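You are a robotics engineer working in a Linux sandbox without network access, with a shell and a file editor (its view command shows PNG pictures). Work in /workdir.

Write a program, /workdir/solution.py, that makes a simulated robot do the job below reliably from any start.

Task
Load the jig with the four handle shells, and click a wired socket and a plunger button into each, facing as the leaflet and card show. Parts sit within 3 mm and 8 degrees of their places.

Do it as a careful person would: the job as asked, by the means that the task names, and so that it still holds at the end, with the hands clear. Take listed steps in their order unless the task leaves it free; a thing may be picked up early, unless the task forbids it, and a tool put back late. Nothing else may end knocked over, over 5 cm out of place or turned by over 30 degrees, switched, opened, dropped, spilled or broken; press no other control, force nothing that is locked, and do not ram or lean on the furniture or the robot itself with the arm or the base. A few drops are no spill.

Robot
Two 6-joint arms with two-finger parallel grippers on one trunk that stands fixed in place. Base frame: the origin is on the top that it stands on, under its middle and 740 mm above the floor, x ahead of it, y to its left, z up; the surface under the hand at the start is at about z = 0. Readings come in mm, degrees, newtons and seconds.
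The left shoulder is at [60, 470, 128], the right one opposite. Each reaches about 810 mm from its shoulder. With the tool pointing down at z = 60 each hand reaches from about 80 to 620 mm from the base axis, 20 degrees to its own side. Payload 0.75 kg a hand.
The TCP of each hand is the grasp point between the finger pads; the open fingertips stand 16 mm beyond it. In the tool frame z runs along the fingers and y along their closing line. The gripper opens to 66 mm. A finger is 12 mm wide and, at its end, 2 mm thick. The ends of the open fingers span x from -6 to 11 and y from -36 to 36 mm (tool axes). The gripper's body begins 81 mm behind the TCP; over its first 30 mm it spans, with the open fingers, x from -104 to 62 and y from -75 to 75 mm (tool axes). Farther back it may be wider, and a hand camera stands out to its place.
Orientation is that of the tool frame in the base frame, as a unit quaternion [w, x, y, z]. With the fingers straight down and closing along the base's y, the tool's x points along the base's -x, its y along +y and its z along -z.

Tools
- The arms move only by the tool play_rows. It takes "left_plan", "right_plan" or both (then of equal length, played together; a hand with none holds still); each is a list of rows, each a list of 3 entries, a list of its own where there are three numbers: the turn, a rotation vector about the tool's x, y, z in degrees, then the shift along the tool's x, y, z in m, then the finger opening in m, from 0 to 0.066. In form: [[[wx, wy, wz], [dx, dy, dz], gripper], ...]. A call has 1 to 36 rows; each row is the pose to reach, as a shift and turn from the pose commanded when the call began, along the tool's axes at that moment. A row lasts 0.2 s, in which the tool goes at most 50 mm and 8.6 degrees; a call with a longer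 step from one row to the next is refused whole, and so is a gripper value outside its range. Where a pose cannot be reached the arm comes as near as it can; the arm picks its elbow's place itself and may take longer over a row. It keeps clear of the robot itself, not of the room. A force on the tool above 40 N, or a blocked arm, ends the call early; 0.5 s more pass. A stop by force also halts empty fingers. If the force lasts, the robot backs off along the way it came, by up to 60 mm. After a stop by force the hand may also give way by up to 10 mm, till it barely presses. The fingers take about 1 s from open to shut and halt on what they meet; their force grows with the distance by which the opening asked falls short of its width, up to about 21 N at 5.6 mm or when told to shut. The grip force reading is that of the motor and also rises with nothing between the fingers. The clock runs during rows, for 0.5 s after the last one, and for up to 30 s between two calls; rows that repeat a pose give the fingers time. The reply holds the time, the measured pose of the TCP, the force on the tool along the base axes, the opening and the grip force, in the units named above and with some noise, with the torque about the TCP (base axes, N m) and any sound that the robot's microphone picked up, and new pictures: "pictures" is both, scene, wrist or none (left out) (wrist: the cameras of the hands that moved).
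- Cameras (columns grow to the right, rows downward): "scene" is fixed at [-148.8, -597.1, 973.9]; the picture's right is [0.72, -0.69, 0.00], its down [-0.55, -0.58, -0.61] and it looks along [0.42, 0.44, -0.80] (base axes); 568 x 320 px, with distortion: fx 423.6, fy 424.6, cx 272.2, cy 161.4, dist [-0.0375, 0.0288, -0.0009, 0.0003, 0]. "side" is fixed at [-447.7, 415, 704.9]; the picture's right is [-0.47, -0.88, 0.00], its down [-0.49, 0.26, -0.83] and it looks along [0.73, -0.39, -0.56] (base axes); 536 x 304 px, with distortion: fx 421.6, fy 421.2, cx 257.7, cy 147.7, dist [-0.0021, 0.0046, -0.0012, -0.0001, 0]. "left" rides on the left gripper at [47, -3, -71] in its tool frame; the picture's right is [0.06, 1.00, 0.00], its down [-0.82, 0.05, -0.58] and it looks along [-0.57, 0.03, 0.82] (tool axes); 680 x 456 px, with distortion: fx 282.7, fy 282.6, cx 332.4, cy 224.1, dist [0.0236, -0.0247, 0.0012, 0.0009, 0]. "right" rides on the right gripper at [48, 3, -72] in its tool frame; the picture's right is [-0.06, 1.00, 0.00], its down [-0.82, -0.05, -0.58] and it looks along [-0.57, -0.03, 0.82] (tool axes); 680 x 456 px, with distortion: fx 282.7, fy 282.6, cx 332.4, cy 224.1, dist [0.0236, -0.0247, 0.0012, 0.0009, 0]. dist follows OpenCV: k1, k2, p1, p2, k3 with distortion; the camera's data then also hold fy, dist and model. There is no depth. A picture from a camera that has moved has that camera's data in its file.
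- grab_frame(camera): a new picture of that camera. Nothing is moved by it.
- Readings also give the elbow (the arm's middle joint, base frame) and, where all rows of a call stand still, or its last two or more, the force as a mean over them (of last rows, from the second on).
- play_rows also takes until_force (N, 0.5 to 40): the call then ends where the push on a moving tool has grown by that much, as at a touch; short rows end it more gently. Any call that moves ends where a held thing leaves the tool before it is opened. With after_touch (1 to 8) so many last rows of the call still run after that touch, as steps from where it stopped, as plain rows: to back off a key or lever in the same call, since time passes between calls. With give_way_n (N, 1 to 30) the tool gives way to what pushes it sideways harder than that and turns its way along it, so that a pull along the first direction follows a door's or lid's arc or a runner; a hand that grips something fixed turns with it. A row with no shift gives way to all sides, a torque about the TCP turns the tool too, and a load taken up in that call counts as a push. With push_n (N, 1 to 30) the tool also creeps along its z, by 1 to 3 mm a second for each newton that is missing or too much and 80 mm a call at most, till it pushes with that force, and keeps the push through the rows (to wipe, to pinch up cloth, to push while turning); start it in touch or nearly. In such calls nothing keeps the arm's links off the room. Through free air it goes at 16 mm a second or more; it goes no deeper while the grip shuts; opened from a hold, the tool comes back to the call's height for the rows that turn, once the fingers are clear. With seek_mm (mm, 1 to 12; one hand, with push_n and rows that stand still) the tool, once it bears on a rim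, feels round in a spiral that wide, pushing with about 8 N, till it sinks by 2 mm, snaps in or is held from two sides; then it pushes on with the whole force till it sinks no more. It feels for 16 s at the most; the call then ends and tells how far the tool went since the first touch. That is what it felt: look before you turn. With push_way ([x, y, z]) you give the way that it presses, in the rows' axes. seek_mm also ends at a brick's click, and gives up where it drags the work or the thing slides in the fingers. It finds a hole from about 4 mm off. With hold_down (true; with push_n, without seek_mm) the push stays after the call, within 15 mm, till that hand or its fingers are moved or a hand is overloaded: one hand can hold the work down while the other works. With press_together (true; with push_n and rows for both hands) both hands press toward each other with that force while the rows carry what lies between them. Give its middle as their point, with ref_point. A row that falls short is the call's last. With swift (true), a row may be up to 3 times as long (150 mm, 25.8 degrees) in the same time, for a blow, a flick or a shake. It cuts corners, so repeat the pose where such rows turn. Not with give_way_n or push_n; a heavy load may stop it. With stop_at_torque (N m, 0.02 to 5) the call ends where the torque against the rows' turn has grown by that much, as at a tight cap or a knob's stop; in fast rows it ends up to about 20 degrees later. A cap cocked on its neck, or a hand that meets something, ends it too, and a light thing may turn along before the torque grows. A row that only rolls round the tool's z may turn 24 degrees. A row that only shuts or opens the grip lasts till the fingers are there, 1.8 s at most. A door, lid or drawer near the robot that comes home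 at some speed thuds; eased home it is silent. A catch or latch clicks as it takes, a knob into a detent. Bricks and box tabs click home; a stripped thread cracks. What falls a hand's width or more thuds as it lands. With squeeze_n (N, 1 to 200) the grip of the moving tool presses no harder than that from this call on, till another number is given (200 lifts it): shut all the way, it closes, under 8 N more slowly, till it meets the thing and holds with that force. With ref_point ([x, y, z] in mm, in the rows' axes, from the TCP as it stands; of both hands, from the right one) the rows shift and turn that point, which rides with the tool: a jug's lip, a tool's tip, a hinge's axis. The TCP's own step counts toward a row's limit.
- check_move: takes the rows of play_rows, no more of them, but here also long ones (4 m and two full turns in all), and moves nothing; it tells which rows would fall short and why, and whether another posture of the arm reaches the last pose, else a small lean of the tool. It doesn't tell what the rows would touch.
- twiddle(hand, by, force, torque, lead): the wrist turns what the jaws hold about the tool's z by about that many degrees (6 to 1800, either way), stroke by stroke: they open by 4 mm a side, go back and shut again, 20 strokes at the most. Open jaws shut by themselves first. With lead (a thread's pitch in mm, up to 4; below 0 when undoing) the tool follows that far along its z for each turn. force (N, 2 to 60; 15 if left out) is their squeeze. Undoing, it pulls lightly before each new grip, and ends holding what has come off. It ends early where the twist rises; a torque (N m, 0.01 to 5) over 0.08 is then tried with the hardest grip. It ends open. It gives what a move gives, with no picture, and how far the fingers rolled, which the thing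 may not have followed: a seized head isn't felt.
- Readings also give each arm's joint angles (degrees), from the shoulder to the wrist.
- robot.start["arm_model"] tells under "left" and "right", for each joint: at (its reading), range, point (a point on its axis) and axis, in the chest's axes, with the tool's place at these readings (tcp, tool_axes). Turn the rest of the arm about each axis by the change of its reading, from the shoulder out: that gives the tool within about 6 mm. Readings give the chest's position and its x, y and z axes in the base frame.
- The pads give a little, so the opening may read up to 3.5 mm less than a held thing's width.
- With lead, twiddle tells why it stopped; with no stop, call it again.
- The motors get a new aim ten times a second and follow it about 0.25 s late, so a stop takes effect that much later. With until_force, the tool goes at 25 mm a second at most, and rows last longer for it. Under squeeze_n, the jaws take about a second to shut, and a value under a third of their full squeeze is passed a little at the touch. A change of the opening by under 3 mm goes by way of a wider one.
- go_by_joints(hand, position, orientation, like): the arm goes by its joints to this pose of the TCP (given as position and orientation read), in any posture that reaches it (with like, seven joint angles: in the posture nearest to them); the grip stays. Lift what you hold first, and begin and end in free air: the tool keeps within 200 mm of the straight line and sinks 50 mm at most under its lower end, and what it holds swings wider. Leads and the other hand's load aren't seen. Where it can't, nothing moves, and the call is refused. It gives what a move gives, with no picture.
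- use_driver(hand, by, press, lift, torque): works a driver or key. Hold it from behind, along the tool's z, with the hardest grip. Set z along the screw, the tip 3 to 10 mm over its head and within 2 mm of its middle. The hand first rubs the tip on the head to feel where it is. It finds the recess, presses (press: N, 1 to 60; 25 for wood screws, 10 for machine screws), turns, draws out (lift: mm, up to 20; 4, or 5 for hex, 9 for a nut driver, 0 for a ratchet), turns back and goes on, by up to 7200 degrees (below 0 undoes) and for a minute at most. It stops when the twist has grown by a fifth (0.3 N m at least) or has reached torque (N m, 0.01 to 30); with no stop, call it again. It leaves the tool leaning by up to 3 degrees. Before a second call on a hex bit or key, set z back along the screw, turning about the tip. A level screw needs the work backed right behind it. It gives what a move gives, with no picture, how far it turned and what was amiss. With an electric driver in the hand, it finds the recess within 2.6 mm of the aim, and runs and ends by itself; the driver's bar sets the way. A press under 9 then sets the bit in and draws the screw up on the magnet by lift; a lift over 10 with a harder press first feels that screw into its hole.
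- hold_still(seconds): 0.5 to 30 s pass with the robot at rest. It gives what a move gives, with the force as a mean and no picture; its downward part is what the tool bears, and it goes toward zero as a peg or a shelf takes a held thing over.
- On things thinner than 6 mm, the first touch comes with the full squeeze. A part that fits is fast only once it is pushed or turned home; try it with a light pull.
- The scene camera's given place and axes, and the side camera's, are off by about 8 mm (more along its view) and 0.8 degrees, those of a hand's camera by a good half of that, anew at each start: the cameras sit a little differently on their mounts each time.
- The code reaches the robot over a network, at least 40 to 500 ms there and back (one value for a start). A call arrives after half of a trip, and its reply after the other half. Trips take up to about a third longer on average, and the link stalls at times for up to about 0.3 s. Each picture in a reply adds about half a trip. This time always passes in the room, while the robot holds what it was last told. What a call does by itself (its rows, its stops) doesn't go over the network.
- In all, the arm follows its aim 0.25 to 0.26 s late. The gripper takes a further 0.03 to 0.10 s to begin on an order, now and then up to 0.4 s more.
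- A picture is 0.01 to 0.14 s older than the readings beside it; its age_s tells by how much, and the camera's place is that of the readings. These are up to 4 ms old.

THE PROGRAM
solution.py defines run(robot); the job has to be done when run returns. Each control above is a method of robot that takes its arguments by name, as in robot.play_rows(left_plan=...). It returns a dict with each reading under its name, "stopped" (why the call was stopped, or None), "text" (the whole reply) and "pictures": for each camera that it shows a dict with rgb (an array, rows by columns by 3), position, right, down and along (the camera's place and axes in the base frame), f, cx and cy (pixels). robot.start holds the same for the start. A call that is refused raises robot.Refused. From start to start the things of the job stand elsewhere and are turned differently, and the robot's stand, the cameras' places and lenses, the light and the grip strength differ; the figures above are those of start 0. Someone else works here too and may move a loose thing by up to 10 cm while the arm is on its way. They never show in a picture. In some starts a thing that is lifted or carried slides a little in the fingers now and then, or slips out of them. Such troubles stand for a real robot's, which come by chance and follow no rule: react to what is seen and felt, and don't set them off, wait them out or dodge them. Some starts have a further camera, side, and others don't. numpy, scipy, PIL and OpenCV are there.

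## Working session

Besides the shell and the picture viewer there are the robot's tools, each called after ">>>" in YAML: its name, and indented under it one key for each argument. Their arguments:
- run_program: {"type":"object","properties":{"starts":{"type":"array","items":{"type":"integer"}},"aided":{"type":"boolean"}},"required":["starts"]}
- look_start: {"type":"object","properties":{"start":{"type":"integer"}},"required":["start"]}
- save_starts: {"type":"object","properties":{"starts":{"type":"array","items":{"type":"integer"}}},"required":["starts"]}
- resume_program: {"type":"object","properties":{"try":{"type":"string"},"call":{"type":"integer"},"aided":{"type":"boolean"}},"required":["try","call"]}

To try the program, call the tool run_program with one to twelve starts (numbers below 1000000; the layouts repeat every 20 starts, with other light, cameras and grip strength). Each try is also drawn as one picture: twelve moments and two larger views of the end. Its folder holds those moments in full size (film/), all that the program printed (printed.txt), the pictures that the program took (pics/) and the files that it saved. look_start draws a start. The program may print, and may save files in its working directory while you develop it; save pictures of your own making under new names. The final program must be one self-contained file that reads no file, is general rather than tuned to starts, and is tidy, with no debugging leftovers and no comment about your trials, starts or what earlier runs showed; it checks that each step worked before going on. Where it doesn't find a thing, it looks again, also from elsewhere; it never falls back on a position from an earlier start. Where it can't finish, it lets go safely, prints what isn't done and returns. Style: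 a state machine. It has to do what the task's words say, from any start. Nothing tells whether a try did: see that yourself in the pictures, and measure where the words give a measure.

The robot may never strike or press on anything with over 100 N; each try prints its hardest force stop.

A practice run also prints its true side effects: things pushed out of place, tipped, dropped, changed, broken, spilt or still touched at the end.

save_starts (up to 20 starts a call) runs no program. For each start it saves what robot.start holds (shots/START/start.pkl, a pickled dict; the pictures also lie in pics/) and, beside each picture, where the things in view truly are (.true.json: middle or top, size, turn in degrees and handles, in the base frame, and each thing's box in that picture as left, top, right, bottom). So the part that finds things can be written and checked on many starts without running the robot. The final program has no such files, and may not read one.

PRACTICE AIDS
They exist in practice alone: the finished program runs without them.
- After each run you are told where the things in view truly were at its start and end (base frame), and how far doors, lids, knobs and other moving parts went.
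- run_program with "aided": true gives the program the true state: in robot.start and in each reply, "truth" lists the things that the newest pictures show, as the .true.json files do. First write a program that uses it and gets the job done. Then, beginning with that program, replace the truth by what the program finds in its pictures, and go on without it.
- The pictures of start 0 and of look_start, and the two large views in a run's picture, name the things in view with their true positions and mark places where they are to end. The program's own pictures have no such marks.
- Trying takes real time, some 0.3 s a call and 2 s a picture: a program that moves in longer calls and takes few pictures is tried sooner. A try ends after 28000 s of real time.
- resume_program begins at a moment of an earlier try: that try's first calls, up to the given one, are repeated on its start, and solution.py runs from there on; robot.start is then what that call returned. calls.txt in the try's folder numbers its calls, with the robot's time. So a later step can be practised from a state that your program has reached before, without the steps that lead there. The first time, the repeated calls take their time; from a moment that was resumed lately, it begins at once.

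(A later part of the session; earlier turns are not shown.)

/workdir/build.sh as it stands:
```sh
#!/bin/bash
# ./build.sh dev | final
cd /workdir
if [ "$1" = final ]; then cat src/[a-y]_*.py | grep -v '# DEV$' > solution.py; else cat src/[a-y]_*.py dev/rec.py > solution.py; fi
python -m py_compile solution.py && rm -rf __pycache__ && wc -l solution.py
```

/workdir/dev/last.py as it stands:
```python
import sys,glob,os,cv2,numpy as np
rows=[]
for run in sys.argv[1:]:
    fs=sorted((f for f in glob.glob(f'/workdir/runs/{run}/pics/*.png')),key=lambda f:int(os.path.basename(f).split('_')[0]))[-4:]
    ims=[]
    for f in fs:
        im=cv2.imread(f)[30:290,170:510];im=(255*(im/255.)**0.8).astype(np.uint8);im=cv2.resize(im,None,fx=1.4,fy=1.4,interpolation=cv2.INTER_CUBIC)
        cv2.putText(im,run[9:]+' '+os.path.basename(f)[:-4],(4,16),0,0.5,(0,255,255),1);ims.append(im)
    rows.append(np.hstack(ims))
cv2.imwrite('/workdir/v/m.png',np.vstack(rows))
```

```bash
cd /workdir && diff -ru src_v5 src 2>/dev/null || diff -ru dev/src_v5 src
```

```text
diff -ru dev/src_v5/a_geometry.py src/a_geometry.py
--- dev/src_v5/a_geometry.py	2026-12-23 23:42:42.001325237 +0000
+++ src/a_geometry.py	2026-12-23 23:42:42.024358433 +0000
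@@ -9,7 +9,6 @@
 import copy
 import functools
 import itertools
-import itertools
 import re
 
 import cv2
diff -ru dev/src_v5/c_vision.py src/c_vision.py
--- dev/src_v5/c_vision.py	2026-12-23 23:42:42.001214737 +0000
+++ src/c_vision.py	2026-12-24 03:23:01.307590375 +0000
@@ -34,6 +34,12 @@
         other.pose = pose
         return other
 
+    def brightened(self, gain):
+        """The same picture, in which faint edges count for more."""
+        other = copy.copy(self)
+        other.image = self.image * gain
+        return other
+
     @property
     def eye(self):
         return self.pose[:3, 3]
@@ -52,15 +58,6 @@
     def pixels(self, points):
         return self.project(apply(inv(self.pose), points))
 
-    def rays(self, pixels):
-        matrix = np.r_[np.c_[np.diag(self.focal), self.middle], [Z]]
-        flat = cv2.undistortPoints(np.array(pixels, float).reshape(-1, 1, 2), matrix, self.lens)
-        return unit(np.c_[flat[:, 0], np.ones(len(flat))] @ self.pose[:3, :3].T)
-
-    def on_level(self, pixels, z):
-        rays = self.rays(pixels)
-        return self.eye + rays * ((z - self.eye[2]) / np.minimum(rays[:, 2:], -1e-3))
-
     def shows(self, pixels):
         return lookup(self.free, pixels) > 0
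 
@@ -78,8 +75,8 @@
     def tint(self, name):
         """A map from 0 to 1 of how much each pixel looks like the named stuff."""
         if name not in self.tints:
-            self.tints[name] = tint_map(self.image, name).astype(np.float32)
-        return self.tints[name]
+            self.tints[name] = (255 * tint_map(self.image, name)).round().astype(np.uint8)
+        return self.tints[name] * np.float32(1 / 255)
 
 
 def ramp(values, low, high):
@@ -116,11 +113,14 @@
             "glint": ramp(bumps(light, 15), 0.25, 0.7), "blot": ramp(bumps(-light, 21), 0.4, 0.9)}[name]
 
 
+def cells(image, pixels):
+    """Indices of the nearest pixels; beyond the border the border's."""
+    return (np.clip(pixels[..., 1] + 0.5, 0, image.shape[0] - 1).astype(int),
+            np.clip(pixels[..., 0] + 0.5, 0, image.shape[1] - 1).astype(int))
+
+
 def lookup(image, pixels):
-    """Nearest-pixel values; beyond the border the border's."""
-    columns = np.clip(pixels[..., 0] + 0.5, 0, image.shape[1] - 1).astype(int)
-    rows = np.clip(pixels[..., 1] + 0.5, 0, image.shape[0] - 1).astype(int)
-    return image[rows, columns]
+    return image[cells(image, pixels)]
 
 
 def sample(image, pixels):
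diff -ru dev/src_v5/g_find.py src/g_find.py
--- dev/src_v5/g_find.py	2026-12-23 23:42:42.001278977 +0000
+++ src/g_find.py	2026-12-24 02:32:25.036285086 +0000
@@ -52,12 +52,69 @@
     return max(fits, key=lambda fit: fit.score * np.sqrt(fit.count), default=None)
 
 
+def evolve(poses, rate, spreads, random, keeps=(200, 120, 80, 60, 40, 30, 24, 16)):
+    """Improve the best-rated poses by ever smaller random steps. Returns the distinct ones, the best first."""
+    scores = rate(poses)
+    for keep, spread in zip(keeps, 0.72 ** np.arange(len(keeps))):
+        poses = poses[np.argsort(-scores)[:keep]]
+        steps = random.normal(size=(keep, 50, 6)) * spread * spreads
+        steps[:, 0] = 0
+        trials = poses[:, None] @ nudge(steps)
+        scores = rate(trials)
+        poses, scores = trials[np.arange(keep), scores.argmax(1)], scores.max(1)
+    distinct = []
+    for pose in poses[np.argsort(-scores)]:
+        if all(angle_between(pose, other) > 8 or norm(pose[:3, 3] - other[:3, 3]) > 30 for other in distinct):
+            distinct.append(pose)
+    return np.array(distinct)
+
+
+class Tracery:
+    """The edges in a view that the known things don't explain. Directions are squared complex numbers."""
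+
+    def __init__(self, view, known):
+        self.view = view
+        grey = view.image.mean(2)
+        slopes = (cv2.Sobel(grey, -1, 1, 0) + 1j * cv2.Sobel(grey, -1, 0, 1)) / 8
+        steep = np.abs(slopes)
+        crisp = np.maximum(steep - cv2.GaussianBlur(steep, (0, 0), 2), 0)
+        ways = -(slopes / (steep + 1e-6)) ** 2 * crisp ** 2 / (crisp ** 2 + 1.2 ** 2)
+        depth = np.full(grey.shape, 1e4, np.float32)
+        for thing in known:
+            edges = Edges(thing.body, thing.pose, view, [other for other in known if other is not thing], 1.0)
+            for offset in np.arange(-2, 2.1, 0.5):
+                at = cells(grey, edges.pixels + offset * edges.normals)
+                ways[at] *= np.abs(np.angle(-ways[at] / (edges.normals @ [1, 1j]) ** 2)) > 0.6
+            inside = apply(inv(view.pose) @ thing.pose, thing.body.skin(1.0))
+            np.minimum.at(depth, cells(grey, view.project(inside)), inside[:, 2])
+        self.ways = ndimage.gaussian_filter(ways, 1.3) * 1.5
+        self.depth = cv2.morphologyEx(depth, cv2.MORPH_OPEN, np.ones((4, 4))) * view.free
+
+    def support(self, body, poses):
+        """For each pose of a convex body, how much of its edges is there, in pixels, less a toll on all."""
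+        counts = np.ceil(norm(body.ends[:, 1] - body.ends[:, 0]) / 4.5).astype(int)
+        edge = np.repeat(np.arange(len(counts)), counts)
+        pieces = np.array([piece for ends, count in zip(body.ends, counts)
+                           for piece in itertools.pairwise(np.linspace(*ends, count + 1))])
+        to_camera = inv(self.view.pose) @ poses
+        eyes = -np.einsum("nij,ni->nj", to_camera[:, :3, :3], to_camera[:, :3, 3])
+        facing = np.einsum("ekd,nd->nek", body.normals, eyes) > (body.normals * body.ends[:, :1]).sum(2)
+        sharp = (body.normals[:, 0] * body.normals[:, 1]).sum(1) < 0.3
+        owner, piece = np.nonzero(((facing[..., 0] != facing[..., 1]) | (facing[..., 0] & sharp))[:, edge])
+        inside = apply(to_camera[owner], pieces[piece])
+        ends = self.view.project(inside)
+        way, at = (ends[:, 1] - ends[:, 0]) @ [1, 1j], cells(self.depth, ends.mean(1))
+        values = (self.ways[at] * way.conj() ** 2).real / (np.abs(way) + 1e-6) - 0.08 * np.abs(way)
+        return np.bincount(owner, values * (inside[..., 2].mean(1) < self.depth[at] + 1), len(poses))
+
+
 class Looks:
     """What a sort of part looks like.
 
-    marks are (tint, points, weight), the leading one first; attitudes are those it may rest in,
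-    give or take sway; twins are the turns that leave it looking nearly the same; least is the
-    lowest score of a fit that is believed.
+    signs are the tints that give it away, in patches as large as blur; marks are (tint, points,
+    weight), the leading one first; attitudes are those it may rest in, give or take sway; twins
+    are the turns that leave it looking nearly the same. Up to searches attitudes are tried at a
+    place, each fitted with these reaches (pixels); least is the lowest score that is believed.
     """
 
     name = body = signs = marks = attitudes = None
@@ -105,19 +162,7 @@
         anchors = (points[random.integers(len(points), size=12000)] - middle) * random.random((12000, 1)) ** 0.5
         poses = (move(*(hint + random.normal(size=(12000, 3)) * self.blur * 0.6).T)
                  @ np.resize(self.attitudes, (12000, 4, 4)) @ move(*-anchors.T))
-        scores = rate(poses)
-        for keep, spread in zip((200, 120, 80, 60, 40, 30, 24, 16), 0.72 ** np.arange(8)):
-            poses = poses[np.argsort(-scores)[:keep]]
-            steps = random.normal(size=(keep, 50, 6)) * spread * np.r_[np.full(3, size * 0.2), self.sway]
-            steps[:, 0] = 0
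-            trials = poses[:, None] @ nudge(steps)
-            scores = rate(trials)
-            poses, scores = trials[np.arange(keep), scores.argmax(1)], scores.max(1)
-        distinct = []
-        for pose in poses[np.argsort(-scores)]:
-            if all(angle_between(pose, other) > 8 for other in distinct):
-                distinct.append(pose)
-        return np.array(distinct) @ move(*-middle)
+        return evolve(poses, rate, np.r_[np.full(3, size * 0.2), self.sway], random) @ move(*-middle)
 
     def fit(self, pose, views, screens=(), spreads=(3, 3, 3, 10, 10, 10), reaches=(4, 2.5, 1.5)):
         return Fit(self.body, pose, views, reaches, (pose, spreads), screens, self.select, self.step,
diff -ru dev/src_v5/h_kinds.py src/h_kinds.py
--- dev/src_v5/h_kinds.py	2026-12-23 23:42:42.001293317 +0000
+++ src/h_kinds.py	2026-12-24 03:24:18.834522926 +0000
@@ -41,12 +41,14 @@
 class Kind(Looks):
     """How a sort of part is handled.
 
-    grasps, widths and costs tell the ways to hold it. At its seat, the fingers close along
-    axis, and their tips and lean have to be within leeway of ideal. rests are the attitudes it
-    can be put down in, with the tips about x and y from which it falls into them. hover and
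-    mouth are heights over the seat, capture is how exactly it is aimed at the mouth, sunk is the
-    height below which it is in, and a part that clicks is pressed at its crown, with the fingers
-    open by straddle.
+    It is looked at from distance, takes up radius, and lies at least spacing from its like.
+    grasps, widths and costs tell the ways to hold it, and slips how it may slide when held.
+    rests are the attitudes it can be put down in, with the tips about x and y from which it
+    falls into them. At its seat, the fingers close along axis, and their tips and lean have to be
+    within leeway of ideal. hover and mouth are heights over the seat, capture is how exactly it
+    is aimed at the mouth in each of its attempts, shoves help it down, and sunk is the height
+    below which it is in. The fingers then open by release and draw back by rise. A part that
+    clicks is pressed at its crown, with the fingers open by straddle.
     """
 
     families = seat = axis = ideal = leeway = rests = crown = straddle = None
@@ -141,6 +143,45 @@
         """A button that lies rolls until its flat side is down or up."""
         return fit.merit() - 0.2 * fit.count * fit.pose[2, 0] ** 2
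 
+    def among(self, known, views):
+        """The best fit of a further button in a shell, whose colour it shares, or None.
+
+        All is in the shell's frame, and the shell and the jig are the first of the known things.
+        """
+        random, ground = np.random.default_rng(0), Relief(known[:2])
+        traceries, views = [Tracery(view, known) for view in views], [view.brightened(2) for view in views]
+        stem = Body([(BUTTON.solids[1][0][np.r_[0:18:4, 1:18:4, 18:22]] - BUTTON.centre, PURPLE)])
+        core, to_middle = stem.corners * [0.8, 0.8, 0.9], move(*BUTTON.centre)
+
+        def misplaced(poses):
+            """How far a button with its middle at each pose would be sunk in something, or too high."""
+            taken = sum(norm(poses[..., :3, 3] - thing.centre) < 7 for thing in known if thing.body is BUTTON)
+            return np.maximum(0.5 - ground.gap(poses, core, 0), 0) + np.maximum(poses[..., 2, 3] - 17, 0) + 99 * taken
+
+        def rate(poses):
+            flat = poses.reshape(-1, 4, 4)
+            support = [sum(np.sqrt(np.maximum(tracery.support(stem, some) + 8, 0)) for tracery in traceries)
+                       for some in np.array_split(flat, len(flat) // 4000 + 1)]
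+            return np.concatenate(support).reshape(poses.shape[:-2]) - 0.3 * misplaced(poses)
+
+        def merit(fit):
+            return self.merit(fit) / max(fit.count, 90) - 0.06 * misplaced(fit.pose @ to_middle)
+
+        count = 60000
+        poses = (move(random.uniform(-46, 46, count), random.uniform(-16, 16, count))
+                 @ turn(Z, random.uniform(0, 360, count)) @ turn(X, random.choice((0, 90, -90), count))
+                 @ nudge(random.normal(size=(count, 6)) * [0, 0, 0, 30, 30, 30] * random.random((count, 1))))
+        poses = move(z=random.uniform(-1, 4, count) - ground.gap(poses, core, 0)) @ poses
+        seeds = evolve(poses, rate, np.array([1.6, 1.6, 1.6, 11, 11, 20]), random, (700, 300, 150, 80, 40, 30, 30))
+        fits = [self.fit(seed @ inv(to_middle), views, known) for seed in seeds[:8]]
+        for _ in range(2):
+            twins = max(fits, key=merit).pose @ self.twins
+            raised = move(z=np.maximum(0.8 - ground.gap(twins @ to_middle, core, 0), 0)) @ twins
+            fits += [self.fit(twin, views, known, (2, 2, 2, 10, 10, 10)) for twin in raised]
+        best = max(fits, key=merit)
+        say('  among', brief(Thing(BUTTON, best.pose)), 'score %.2f n %d fault %.1f merit %.2f' % (best.score, best.count, misplaced(best.pose @ to_middle), merit(best)))  # DEV
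+        return best if merit(best) > 0.01 and best.count > 70 else None
+
 
 class Part(Thing):
     """A shell, socket or button.
diff -ru dev/src_v5/j_plan.py src/j_plan.py
--- dev/src_v5/j_plan.py	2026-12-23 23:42:42.001307317 +0000
+++ src/j_plan.py	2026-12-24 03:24:18.836187187 +0000
@@ -87,6 +87,21 @@
         good = np.isfinite(costs)
         return Offer(arm, kind.grasps[rows[good]], widths[good], openings[good], costs[good])
 
+    def way_out(self, tool, width):
+        """The shifts that bring the part out from under the lead of a fitted socket, if it lies there."""
+        sockets = Relief([inner for shell in self.bench.nests if shell
+                          for inner in shell.contents() if inner.body is SOCKET])
+        skin = apply(self.part.pose, self.kind.body.skin(2.5))
+        if sockets.gap(move(), skin, 1) > -8:
+            return []
+        shifts = np.stack(combinations(np.arange(-24, 25, 3), np.arange(-15, 16, 3), 1.5), 1)
+        ways = move(*np.moveaxis(shifts[:, None] * np.linspace(0.25, 1, 4)[:, None], -1, 0))
+        walls = Relief([shell for shell in self.bench.nests if shell])
+        gaps = np.minimum(walls.gap(ways, skin, 0), self.relief.gap(ways @ tool, finger_cloud(round(width)), 0))
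+        costs = norm(shifts) / 3 - np.minimum(gaps, 0).sum(1) - np.minimum(sockets.gap(ways[:, -1], skin, 2), 0)
+        say('  way out', shifts[costs.argmin()], costs.min())  # DEV
+        return [shifts[costs.argmin()] / 2] * 2
+
     def seating(self, arm, grasps, nest, limit=0.85):
         """What it costs to put the part into a nest with each grasp."""
         seat = self.bench.nest(nest) @ self.kind.seat
diff -ru dev/src_v5/k_job.py src/k_job.py
--- dev/src_v5/k_job.py	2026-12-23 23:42:42.001339437 +0000
+++ src/k_job.py	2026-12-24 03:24:18.835017617 +0000
@@ -198,6 +198,8 @@
     def look(self):
         """Find the chosen part exactly, in close views."""
         part, bench, views = self.part, self.bench, []
+        if self.lies_in_shell(12):
+            return self.pick
         kind, arms = part.kind, Planner(bench, self.pilot, part, self.nest).likely_arms()
         for wanted in (None, 0.5, 0.42, 0.3):
             views.append(self.view_of(part.centre, kind.distance, views, arms, kind.radius))
@@ -222,10 +224,31 @@
         if fit is not None and norm(apply(fit.pose, part.body.centre) - part.centre) > 15:
             part.pose = fit.pose
             return self.choose
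+        if self.lies_in_shell(150):
+            return self.pick
         self.bench.loose.remove(part)
         self.bench.ghosts.append((part.kind, part.centre))
         return self.survey if self.surveys < MOST_SURVEYS else self.choose
 
+    def lies_in_shell(self, reach):
+        """Look for the part, if it is a button, in the shells that are within reach of where it was."""
+        part, shells = self.part, self.bench.nests
+        apart = {nest: norm(np.maximum(np.abs(apply(inv(shell.pose), part.centre)[:2]) - [52, 22], 0))
+                 for nest, shell in enumerate(shells) if shell and part.body is BUTTON}
+        for nest in sorted((nest for nest in apart if apart[nest] < reach), key=apart.get):
+            views = []
+            for _ in range(3):
+                views.append(self.view_of(apply(shells[nest].pose, [-5, 0, 6]), 150, views, None, 10))
+            places = [self.shell_in(view, nest) for view in views]
+            known = [Thing(SHELL, move()), Thing(JIG, move(y=-NEST_YS[nest]))]
+            known += [Thing(kind.body, kind.seat) for kind in shells[nest].fitted]
+            fit = part.kind.among(known, [view.placed(inv(place) @ view.pose) for view, place in zip(views, places)])
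+            say('  nest', nest, fit is not None)  # DEV
+            if fit is not None:
+                part.pose = places[-1] @ fit.pose
+                return True
+        return False
+
     def see_held(self):
         """Find the part between the fingers, where it may have slid. Returns the picture."""
         arm, part = self.plan.arm, self.part
@@ -324,6 +347,9 @@
             raise Trouble(f"the {kind.name} is not gripped as it should be")
         self.held = inv(plan.grasp @ move(miss[0], 0, miss[2]))
         self.plan = plan._replace(width=min(plan.width, arm.width + 1.5))
+        if kind.body is BUTTON:
+            for shift in planner.way_out(arm.tool, arm.width):
+                arm.glide(move(*shift) @ arm.tool, learn=False)
         arm.lift(8)
         self.pilot.clear(arm)
         self.see_held()
```

```bash
cd /workdir && ./build.sh final && awk 'length>120 {print FILENAME": "FNR": "length}' solution.py; grep -nE 'say\(|note\(|DEV|open\(|brief\(' solution.py; cp solution.py dev/final_v2.py; python dev/last.py 038_start143 038_start147 038_start154 038_start160
```

```text
2523 solution.py
```

View /workdir/v/m.png

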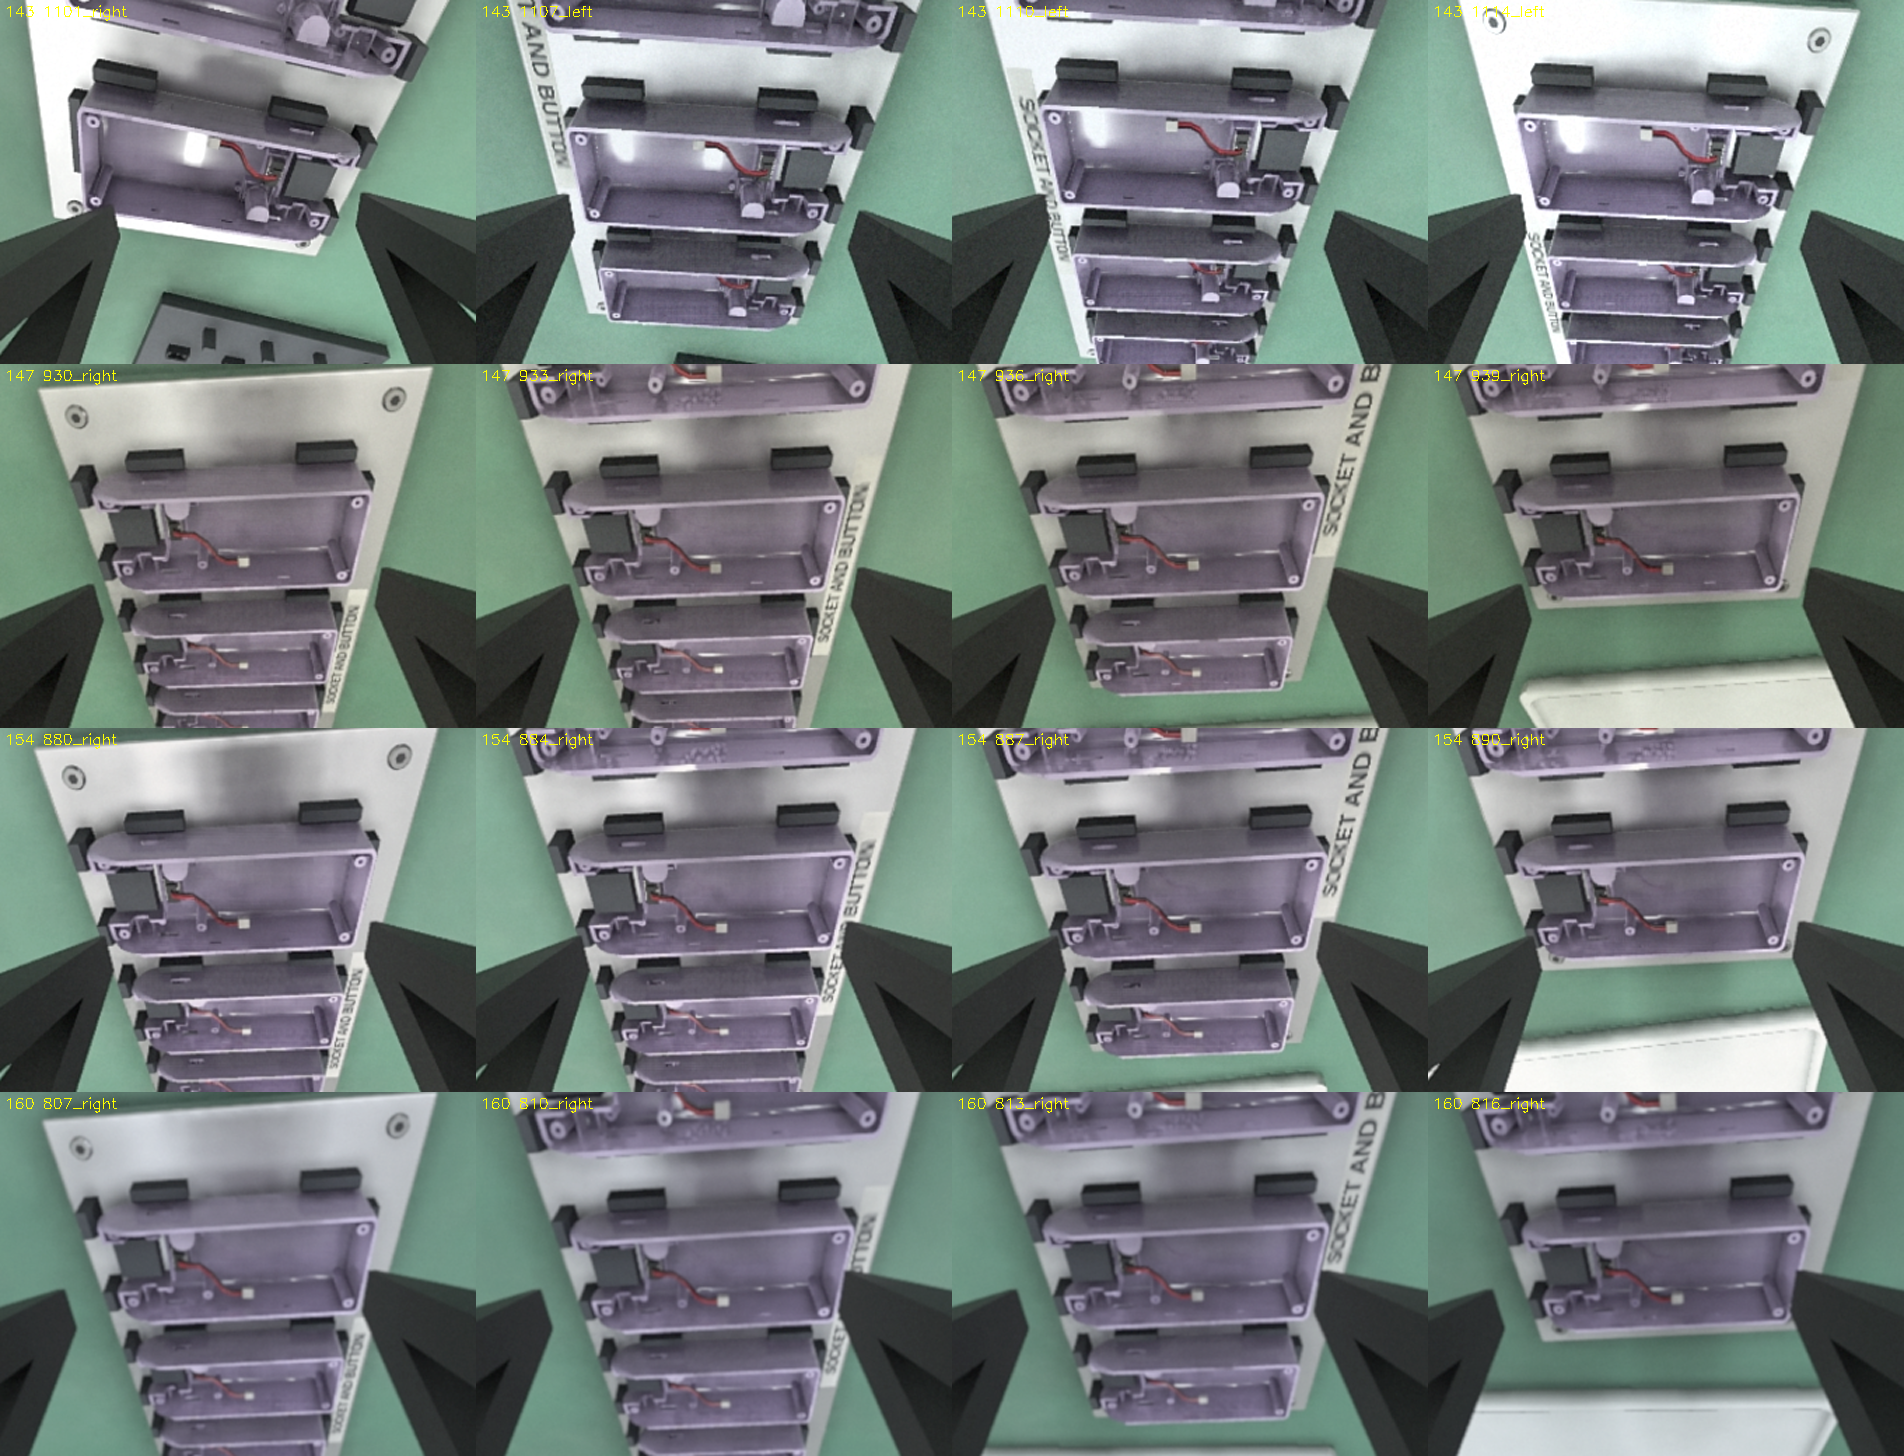

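```bash
cd /workdir && cat src/j_plan.py
```

```text
# --------------------------------------------------------------------------- planning

Offer = collections.namedtuple("Offer", "arm grasps widths openings costs")
Plan = collections.namedtuple("Plan", "cost arm grasp width opening place nest")


def best_plan(offer, costs, places, nest=None, rows=None):
    """The cheapest of some ways to put a part somewhere; rows are their grasps in the offer."""
    best = costs.argmin()
    row = best if rows is None else rows[best]
    return Plan(costs[best], offer.arm, offer.grasps[row], offer.widths[row], offer.openings[row],
                places if places.ndim == 2 else places[best], nest)


def diverse(tools, costs, count):
    """Indices of the cheapest poses that differ in attitude."""
    costs, chosen = costs.copy(), []
    while len(chosen) < count and np.isfinite(costs.min(initial=np.inf)):
        chosen.append(costs.argmin())
        costs[angle_between(tools, tools[chosen[-1]]) < 12] = np.inf
    return np.array(chosen, int)


def lowered(poses, body):
    """The poses moved down or up until the body touches the table."""
    return move(z=-apply(poses, body.feet)[..., 2].min(-1)) @ poses


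def slant_cost(tools):
    slant = 180 - tilt_of(tools)
    return np.where(slant < 54, (slant / 42) ** 2, np.inf)


def table_cost(tools, openings):
    """The cost of tool poses over the bare table."""
    sides = np.abs(tools[..., 2, 1]) * openings / 2
    hand = np.vstack([finger(0, -42), mirrored(finger(0, -42))])
    gap = apply(tools, hand)[..., 2].min(-1) - sides
    rail = apply(tools, box(-29, 60, -75, 75, -105, -81))[..., 2].min(-1)
    return np.where((gap > 0.3) & (rail > 8), slant_cost(tools) + 0.2 * np.maximum(2.5 - gap, 0), np.inf)


class Planner:
    """Works out how to take a part to a nest: directly, or by way of a place to grip it anew."""

    RELAY = 2.5

    def __init__(self, bench, pilot, part, nest):
        self.bench, self.pilot, self.part, self.nest, self.kind = bench, pilot, part, nest, part.kind
        self.relief = bench.relief(without=part)
        self.clutter = Relief([other for other in bench.loose if other is not part])

    def strain(self, arm, tools, thorough=True):
        """What it costs an arm to work at these poses."""
        ease = self.pilot.ease(arm, tools)
        if thorough:
            ease = np.minimum(ease, self.pilot.ease(arm, move(z=20) @ tools @ move(z=-25)) + 0.1)
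        stretch = np.maximum(58 - arm.joints_for(tools)[..., 2], 0)
        costs = np.where(ease > 0.12, 1.5 * (1 - ease) + stretch / 35, np.inf)
        possible = np.isfinite(costs)
        if thorough and possible.any():
            gap = self.relief.bulk_gap(tools[possible])
            costs[possible] += np.where(gap > 0, np.maximum(1 - gap / 15, 0), np.inf)
        return costs

    def crowding(self, tools, openings, least=0.2):
        """What the lack of room around the fingers costs."""
        costs, openings = np.zeros(len(tools)), np.round(openings)
        for opening in np.unique(openings):
            which, cloud = openings == opening, finger_cloud(opening)
            tight, wide = (self.relief.gap(tools[which], cloud, margin) for margin in (1, 3))
            costs[which] = np.where(tight > least, 0.2 * np.maximum(2.5 - tight, 0) + np.maximum(-tight, 0)
                                    + 0.25 * np.clip(-wide, 0, 3), np.inf)
        return costs

    def offer(self, arm):
        """The grasps with which an arm can pick the part up."""
        kind = self.kind
        tools = self.part.pose @ kind.grasps
        rows = np.nonzero(np.isfinite(slant_cost(tools)))[0]
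        costs = kind.costs[rows] + slant_cost(tools[rows]) + self.strain(arm, tools[rows])
        rows, costs = rows[np.isfinite(costs)], costs[np.isfinite(costs)]
        widths, least = kind.widths[rows], 0.2 - 1.5 * min(self.part.failures, 3)
        roomy, snug = (self.crowding(tools[rows], widths + spare, least) for spare in (9.5, 6))
        openings = widths + np.where(roomy <= snug + 0.6, 9.5, 6)
        costs += np.minimum(roomy, snug + 0.6)
        good = np.isfinite(costs)
        return Offer(arm, kind.grasps[rows[good]], widths[good], openings[good], costs[good])

    def way_out(self, tool, width):
        """The shifts that bring the part out from under the lead of a fitted socket, if it lies there."""
        sockets = Relief([inner for shell in self.bench.nests if shell
                          for inner in shell.contents() if inner.body is SOCKET])
        skin = apply(self.part.pose, self.kind.body.skin(2.5))
        if sockets.gap(move(), skin, 1) > -8:
            return []
        shifts = np.stack(combinations(np.arange(-24, 25, 3), np.arange(-15, 16, 3), 1.5), 1)
        ways = move(*np.moveaxis(shifts[:, None] * np.linspace(0.25, 1, 4)[:, None], -1, 0))
        walls = Relief([shell for shell in self.bench.nests if shell])
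        gaps = np.minimum(walls.gap(ways, skin, 0), self.relief.gap(ways @ tool, finger_cloud(round(width)), 0))
        costs = norm(shifts) / 3 - np.minimum(gaps, 0).sum(1) - np.minimum(sockets.gap(ways[:, -1], skin, 2), 0)
        say('  way out', shifts[costs.argmin()], costs.min())  # DEV
        return [shifts[costs.argmin()] / 2] * 2

    def seating(self, arm, grasps, nest, limit=0.85):
        """What it costs to put the part into a nest with each grasp."""
        seat = self.bench.nest(nest) @ self.kind.seat
        misfits = self.kind.misfit(grasps)
        costs, fitting = np.full(len(grasps), np.inf), misfits < limit
        if fitting.any():
            costs[fitting] = 1.5 * misfits[fitting] ** 2 + 1.5 * self.strain(arm, seat @ grasps[fitting])
        return costs

    def is_blocked(self, nest):
        """Whether another loose part lies where this one would go."""
        seat = self.bench.nest(nest) @ self.kind.seat
        return self.clutter.gap(move(z=3) @ seat, self.kind.body.skin(4.0), 1) < 0

    def direct(self, offer, nest, limit):
        costs = offer.costs + self.seating(offer.arm, offer.grasps, nest, limit)
        if self.is_blocked(nest):
            costs[:] = np.inf
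        return best_plan(offer, costs, self.bench.nest(nest) @ self.kind.seat, nest)

    def finishers(self):
        """For each arm, some grasps that would seat the part, with their costs."""
        result = []
        for arm in self.pilot.arms:
            costs = self.kind.costs + self.seating(arm, self.kind.grasps, self.nest)
            result += [(arm, self.kind.grasps[row], self.kind.widths[row], costs[row])
                       for row in diverse(self.kind.grasps, costs, 6)]
        return result

    def righters(self, rest):
        """For each arm, some grasps that would set the part upright from a rest, with their costs."""
        kind = self.kind
        grasps, openings = kind.grasps, kind.widths + 9.5
        releases, tips = self.releases(*kind.rests[0])
        costs = np.where(np.isfinite(table_cost(rest @ grasps, openings)), kind.costs, np.inf)
        rows = np.nonzero(np.isfinite(costs))[0]
        costs[rows] += (table_cost(releases[:, None] @ grasps[rows], openings[rows]) + tips[:, None]).min(0)
        return [(arm, grasps[row], kind.widths[row], costs[row])
                for arm in self.pilot.arms for row in diverse(grasps, costs, 5)]

    def onward(self, poses, ways, thorough):
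        """What it would cost to go on from each of these poses, in the best of the ways."""
        best = np.full(len(poses), 9.0)
        for arm, grasp, width, cost in ways:
            tools = poses @ grasp
            costs = cost + slant_cost(tools) + self.strain(arm, tools, thorough)
            if thorough:
                costs += self.crowding(tools, np.full(len(tools), width + 9.5))
            best = np.minimum(best, costs)
        return best

    def releases(self, attitude, rolls, pitches):
        """The poses on the table from which the part falls into an attitude, with their costs."""
        roll, pitch = combinations(rolls, pitches)
        poses = lowered(turn(X, roll) @ turn(Y, pitch) @ attitude, self.kind.body)
        return poses, np.abs(roll) / 50 + np.abs(pitch) / 90

    def spots(self):
        """Free places on the table in all turns, with their costs."""
        room = cv2.distanceTransform((self.relief.heights == 0).astype(np.uint8), cv2.DIST_L2, 5)
        points = np.stack(combinations(np.arange(60, 540, 22), np.arange(-330, 331, 22), 0), 1)
        spare = room[self.relief.cells(points)] - self.kind.radius
        costs = np.maximum(1 - spare / 30, 0) + norm(points - self.part.centre) / 800
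        for earlier in self.part.put_at:
            costs += 2 * (norm(points - earlier) < 45)
        rows, yaws = combinations(np.nonzero(spare > 0)[0], np.arange(0, 360, 24))
        return move(*points[rows].T) @ turn(Z, yaws), costs[rows]

    def relays(self, offer, attitude, rolls, pitches):
        """The best way to put the part on the table so that it comes to rest in an attitude."""
        body, (spots, spot_costs) = self.kind.body, self.spots
        stage, rest = self.kind.stage(attitude), lowered(attitude, body)
        releases, tip_costs = self.releases(attitude, rolls, pitches)
        tips, rows = combinations(np.arange(len(releases)), np.arange(len(offer.costs)))
        tools = releases[tips] @ offer.grasps[rows]
        costs = offer.costs[rows] + table_cost(tools, offer.openings[rows]) + tip_costs[tips]
        chosen = diverse(tools, costs, 7)
        if len(chosen) == 0 or len(spots) == 0:
            return []
        costs = costs[chosen, None] + spot_costs
        costs = costs + self.strain(offer.arm, spots @ tools[chosen, None], False)
        sequels = self.righters(rest) if stage else self.finishers
        guess = costs + self.onward(spots @ rest, sequels, False)
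        ways, where = np.unravel_index(np.argsort(guess, None)[:600:3], guess.shape)
        costs, ways = costs[ways, where], chosen[ways]
        tools, places = spots[where] @ tools[ways], spots[where] @ releases[tips[ways]]
        costs += 0.5 * self.strain(offer.arm, tools) + self.crowding(tools, offer.openings[rows[ways]])
        costs[self.relief.gap(move(z=1) @ spots[where] @ rest, body.skin(4.0), 8) < 0] = np.inf
        costs += self.onward(spots[where] @ rest, sequels, True)
        costs += (stage > 0) * (8 + 3 * (stage >= self.kind.stage(self.part.pose)))
        return [best_plan(offer, costs + self.RELAY, places, None, rows[ways])]

    def by_other_nests(self, offer):
        """Ways for a shell to wait in another nest until the other arm takes it on."""
        plans = []
        for nest, shell in enumerate(self.bench.nests):
            seat = self.bench.nest(nest)
            if shell is None and nest != self.nest and norm(seat[:3, 3] - self.part.pose[:3, 3]) > 20:
                plan = self.direct(offer, nest, 0.85)
                onward = self.onward(seat[None], self.finishers, True)[0] + 2 * len(self.part.put_at)
                plans.append(plan._replace(cost=plan.cost + onward + self.RELAY))
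        return plans

    def presser(self):
        """The arm and the tool's attitude for pressing the part home, changed after failures."""
        seat = self.bench.nest(self.nest) @ self.kind.seat
        yaws, pitches = combinations((0, 180), (0, -10, 10))
        attitudes = move(*apply(seat, self.kind.crown)) @ pointing(yaw_of(seat) + yaws, pitches)
        costs = np.array([self.strain(arm, attitudes @ move(*-TIP)) + np.abs(pitches) / 8
                          for arm in self.pilot.arms]).ravel()
        order = [way for way in np.argsort(costs)[:3] if np.isfinite(costs[way])]
        if not order:
            raise Trouble(f"a {self.kind.name} can't be reached in its seat")
        side, row = divmod(order[self.part.failures % len(order)], len(yaws))
        return self.pilot.arms[side], pointing(yaw_of(seat) + yaws[row], pitches[row])

    def still_suits(self, plan, grasp):
        """Whether a plan can be kept with the grasp as it turned out."""
        if plan.place is None:
            return False
        if plan.nest is not None:
            return np.isfinite(self.seating(plan.arm, grasp[None], plan.nest, 1.3))[0]
        tools = (plan.place @ grasp)[None]
        return np.isfinite(self.strain(plan.arm, tools) + self.crowding(tools, [plan.opening], -1.5))[0]

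    def likely_arms(self):
        """The arm that will probably pick the part up, or both if neither seems able to."""
        offers = [offer for offer in map(self.offer, self.pilot.arms) if len(offer.costs)]
        costs = [min(self.direct(offer, self.nest, 0.85).cost, 8 + offer.costs.min()) for offer in offers]
        return [offers[np.argmin(costs)].arm] if offers else self.pilot.arms

    def plan(self, offers, aside=False, limit=0.85):
        """The best plan for these offers. With aside, the part only goes to the table."""
        offers = [offer for offer in offers if len(offer.costs)]
        plans = [] if aside else [self.direct(offer, self.nest, limit) for offer in offers]
        enough = 4.0 + 3 * len(self.part.put_at)
        if not any(plan.cost < enough for plan in plans):
            for offer in offers:
                if self.kind.crown is None and not aside:
                    plans += self.by_other_nests(offer)
                for rest in self.kind.rests:
                    if self.kind.stage(rest[0]) == 0 or not any(plan.cost < 14 for plan in plans):
                        plans += self.relays(offer, *rest)
        plans = [plan for plan in plans if np.isfinite(plan.cost)]
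        if not plans:
            raise Trouble(f"there is no way to handle a {self.kind.name} where it is")
        return min(plans, key=lambda plan: plan.cost)
```

```bash
cd /workdir && cat dev/t4.py; sed -n 40,145p src/h_kinds.py
```

```text
from off import *
j=calibrated('038_start146');fill(j,[1,1,1,2]);b=j.bench;kind=j.kinds[2];N=b.nest(2);rnd=np.random.default_rng(0)
walls=Relief([Thing(SHELL,move()),Thing(Body(SOCKET.solids[:4]),j.kinds[1].seat)])
def lying(x,y,yaw,up): 
    p=move(x,y)@turn(Z,yaw)@turn(X,90*up)@move(*-BUTTON.centre);return move(z=1.8)@lowered(p,BUTTON)
cases=[(0.9,-1.8,54,-1),(6.5,0.6,-25,1)]
while len(cases)<int(sys.argv[1]):
    c=(rnd.uniform(-40,10),rnd.uniform(-15,15),rnd.uniform(0,360),rnd.choice([-1,1]))
    if walls.gap(lying(*c),BUTTON.skin(2.5),0)>-0.3: cases.append(c)
for c in cases:
    out=[]
    for f in (0,1,3):
        p=Part(kind,N@lying(*c));p.failures=f;b.loose=[p];P=Planner(b,j.pilot,p,2);O=[P.offer(a) for a in j.arms];t=time.time()
        try: pl=P.plan(O);out.append('f%d n%d cost %.1f op %.0f way %s'%(f,sum(len(o.costs) for o in O),pl.cost,pl.opening,np.round(P.way_out(p.pose@pl.grasp,8)[:1],1).tolist()));break
        except Trouble: out.append('f%d n%d none'%(f,sum(len(o.costs) for o in O)))
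    print(np.round(c),*out,flush=True)

class Kind(Looks):
    """How a sort of part is handled.

    It is looked at from distance, takes up radius, and lies at least spacing from its like.
    grasps, widths and costs tell the ways to hold it, and slips how it may slide when held.
    rests are the attitudes it can be put down in, with the tips about x and y from which it
    falls into them. At its seat, the fingers close along axis, and their tips and lean have to be
    within leeway of ideal. hover and mouth are heights over the seat, capture is how exactly it
    is aimed at the mouth in each of its attempts, shoves help it down, and sunk is the height
    below which it is in. The fingers then open by release and draw back by rise. A part that
    clicks is pressed at its crown, with the fingers open by straddle.
    """

    families = seat = axis = ideal = leeway = rests = crown = straddle = None
    slips = (-3, 0, 3), (-2, 1, 4), (-14, 0, 14)
    distance, radius, spacing, attempts = 145, 22, 16, 6
    hover, mouth, capture, sunk, release, rise, shoves = 28, 6, 0.4, None, 3.3, 8, 0

    def __init__(self):
        tables = [pinches(self.body, *family) for family in self.families]
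        self.grasps, self.widths, self.costs = [np.concatenate(column) for column in zip(*tables)]

    def misfit(self, grasps):
        """How badly each grasp suits the seat; 1 is the edge of what fits."""
        backs = -grasps[..., :3, 2]
        values = np.concatenate([apply(grasps, TIP), np.degrees(np.arcsin(backs[..., :2] * 0.999))], -1)
        proper = (np.abs(grasps[..., self.axis, 1]) > 0.97) & (backs[..., 2] > 0)
        shares = np.abs(values - self.ideal) / self.leeway
        return np.where(proper, (shares ** 3).sum(-1) ** (1 / 3), np.inf)

    def is_in(self, offset, tip):
        """Whether the part is in its seat, by where it and the fingertips are from there."""
        return offset[2] < self.sunk

    @staticmethod
    def stage(pose):
        """0 for a part that is upright, 1 for one that lies and 2 for one on its head."""
        return int(np.digitize(tilt_of(pose), (55, 125)))


class Shell(Kind):
    name, body, signs = "handle shell", SHELL, ("purple",)
    marks = [("purple", SHELL.skin(16.0)[::4] * [0.98, 0.96, 0.96], 1.0)]
    attitudes = turn(Z, np.arange(0, 360, 6))
    twins = np.concatenate([turn(Z, [0, 180]), move([-7, 7]), turn(X, [-9, 9])])
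    sway, blur, step = (6, 4, 8), 10.0, 5.0
    searches, reaches = 3, (8, 6, 4, 2.5, 1.5)

    families = [(box(-45, 35, -22.05, 22.05, 2, 27), 1, np.arange(-30, 31, 7.5),
                 (-20, -10, 0, 10, 20), (-5, -1, 2))]
    seat, axis, ideal, leeway = move(), 1, (-5, 0, 15, 0, 0), (28, 4, 8, 40, 10)
    rests, slips = [(np.eye(4), (0,), (0,))], ((-9, -4.5, 0, 4.5, 9), (-3, 0, 3), (-12, -6, 0, 6, 12))
    distance, radius, spacing, attempts = 200, 45, 35, 2
    hover, mouth, capture, sunk, release, rise, shoves = 38, 16, 0.8, 2.5, 9.0, 23, 1

    @staticmethod
    def select(edges):
        return (edges.outward[:, 2] > 0.5) & (edges.points[:, 2] > 4)


class Socket(Kind):
    name, body, signs = "wired socket", SOCKET, ("red", "thread")
    marks = [("lead", np.vstack([LEAD[1:], (LEAD[1:] + LEAD[:-1]) / 2]), 0.7),
             ("black", box(-2, 2, -5.5, 5.5, 5, 9.5), 0.15), ("pale", PLUG + 0.8 * np.eye(3), 0.15)]
    attitudes = nudge(np.c_[np.zeros((12000, 3)), Rotation.random(12000, 0).as_rotvec(degrees=True)])

    families = [(box(-2.7, 2.7, -6.07, 6.07, 4, 10.1), 1, ALL_ROUND, (-3.5, -2, 0, 2, 3.5), (-0.5, 0.5, 1.5, 3)),
                (box(-2.7, 2.7, -4.8, 4.8, 2, 10.1), 0, ALL_ROUND, (-4, -2, 0, 2, 4), (-2, 0, 2), 0.2),
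                (box(-2.39, 2.39, -2.23, 2.23, -1.09, 1.09) + PLUG, 1, ALL_ROUND, (-2, 0, 2), (1, 3), 0.3),
                (box(-2.7, 2.7, -4.8, 4.8, 2, 10.1), 0, ALL_ROUND[::2], (-2, 1), (0, 2), 5, (-30, 30)),
                (box(-2.7, 2.7, -6.07, 6.07, 4, 10.1), 1, ALL_ROUND[::2], (-2, 1), (0, 2), 5, (-30, 30))]
    seat, axis, ideal, leeway = move(23.85), 1, (-2.4, 0, 6.6, 0, 0), (2.6, 2.5, 1.8, 17, 9)
    rests = [(resting((0.49, 0, 0.87)), (-20, 0, 20), (-12, 0, 15, 30, 42)),
             (resting((-1, 0, 0)), (0,), (-8, 0, 8)),
             (resting((0.5, 0.87, 0)), (0,), (0,)), (resting((-0.29, -0.96, 0)), (0,), (0,))]
    crown, straddle = np.array([0.3, 0, 12.2]), 7.8

    def is_in(self, offset, tip):
        """The fingertips come to rest on the slot's walls before the socket is at the bottom."""
        return abs(offset[0]) < 1.8 and abs(offset[1]) < 0.8 and offset[2] + tip[2] < 13


class Button(Kind):
    name, body, signs = "plunger button", BUTTON, ("speck",)
    marks = [("spot", np.vstack([prism(arc(0, 0, 3.9, 0, 315, 8), *ends)
                                 for ends in ((0.5, 18.6), (6, 13))]), 1.0)]
    attitudes = np.concatenate([turn(Z, np.arange(0, 360, 10)) @ turn(X, tip) for tip in (0, 90)])
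    twins = np.concatenate([end @ turn(Z, np.arange(0, 360, 45))
                            for end in (np.eye(4), move(z=19.15) @ turn(X, 180))])
    sway, least = (6, 6, 6), 0.48

    families = [(box(-4.6, 4.6, -3.86, 0.6, 4.5, 19.15), 0, ALL_ROUND, (-4.5, -3, -1.5, 0, 1.5, 3, 4.5),
                 (-2.5, -1.5, -0.5, 0.5, 1.5)),
                (box(-4, 4, -3.86, 3.5, 0, 19.15), 2, ALL_ROUND[::2], (0,), (0, 2), 1.5)]
    seat, axis = move(19.9, -13.55, 1.8), 0
    ideal, leeway = (0, 1.2, 12.5, 0, 18), (2.5, 3, 3, 9, 15)
    rests = [(np.eye(4), (-6, 0, 6), (0,)), (resting((0, 1, 0)), (-15, 0, 15), (0,)),
             (resting((0, -1, 0)), (-15, 0, 15), (0,))]
    crown, straddle = np.array([0, 0.3, 19.15]), 0.0
    spacing, mouth, capture, sunk, release, rise, shoves = 9, 6.5, 0.5, 2.2, 4.5, 18, 2

    def merit(self, fit):
        """A button that lies rolls until its flat side is down or up."""
        return fit.merit() - 0.2 * fit.count * fit.pose[2, 0] ** 2
```

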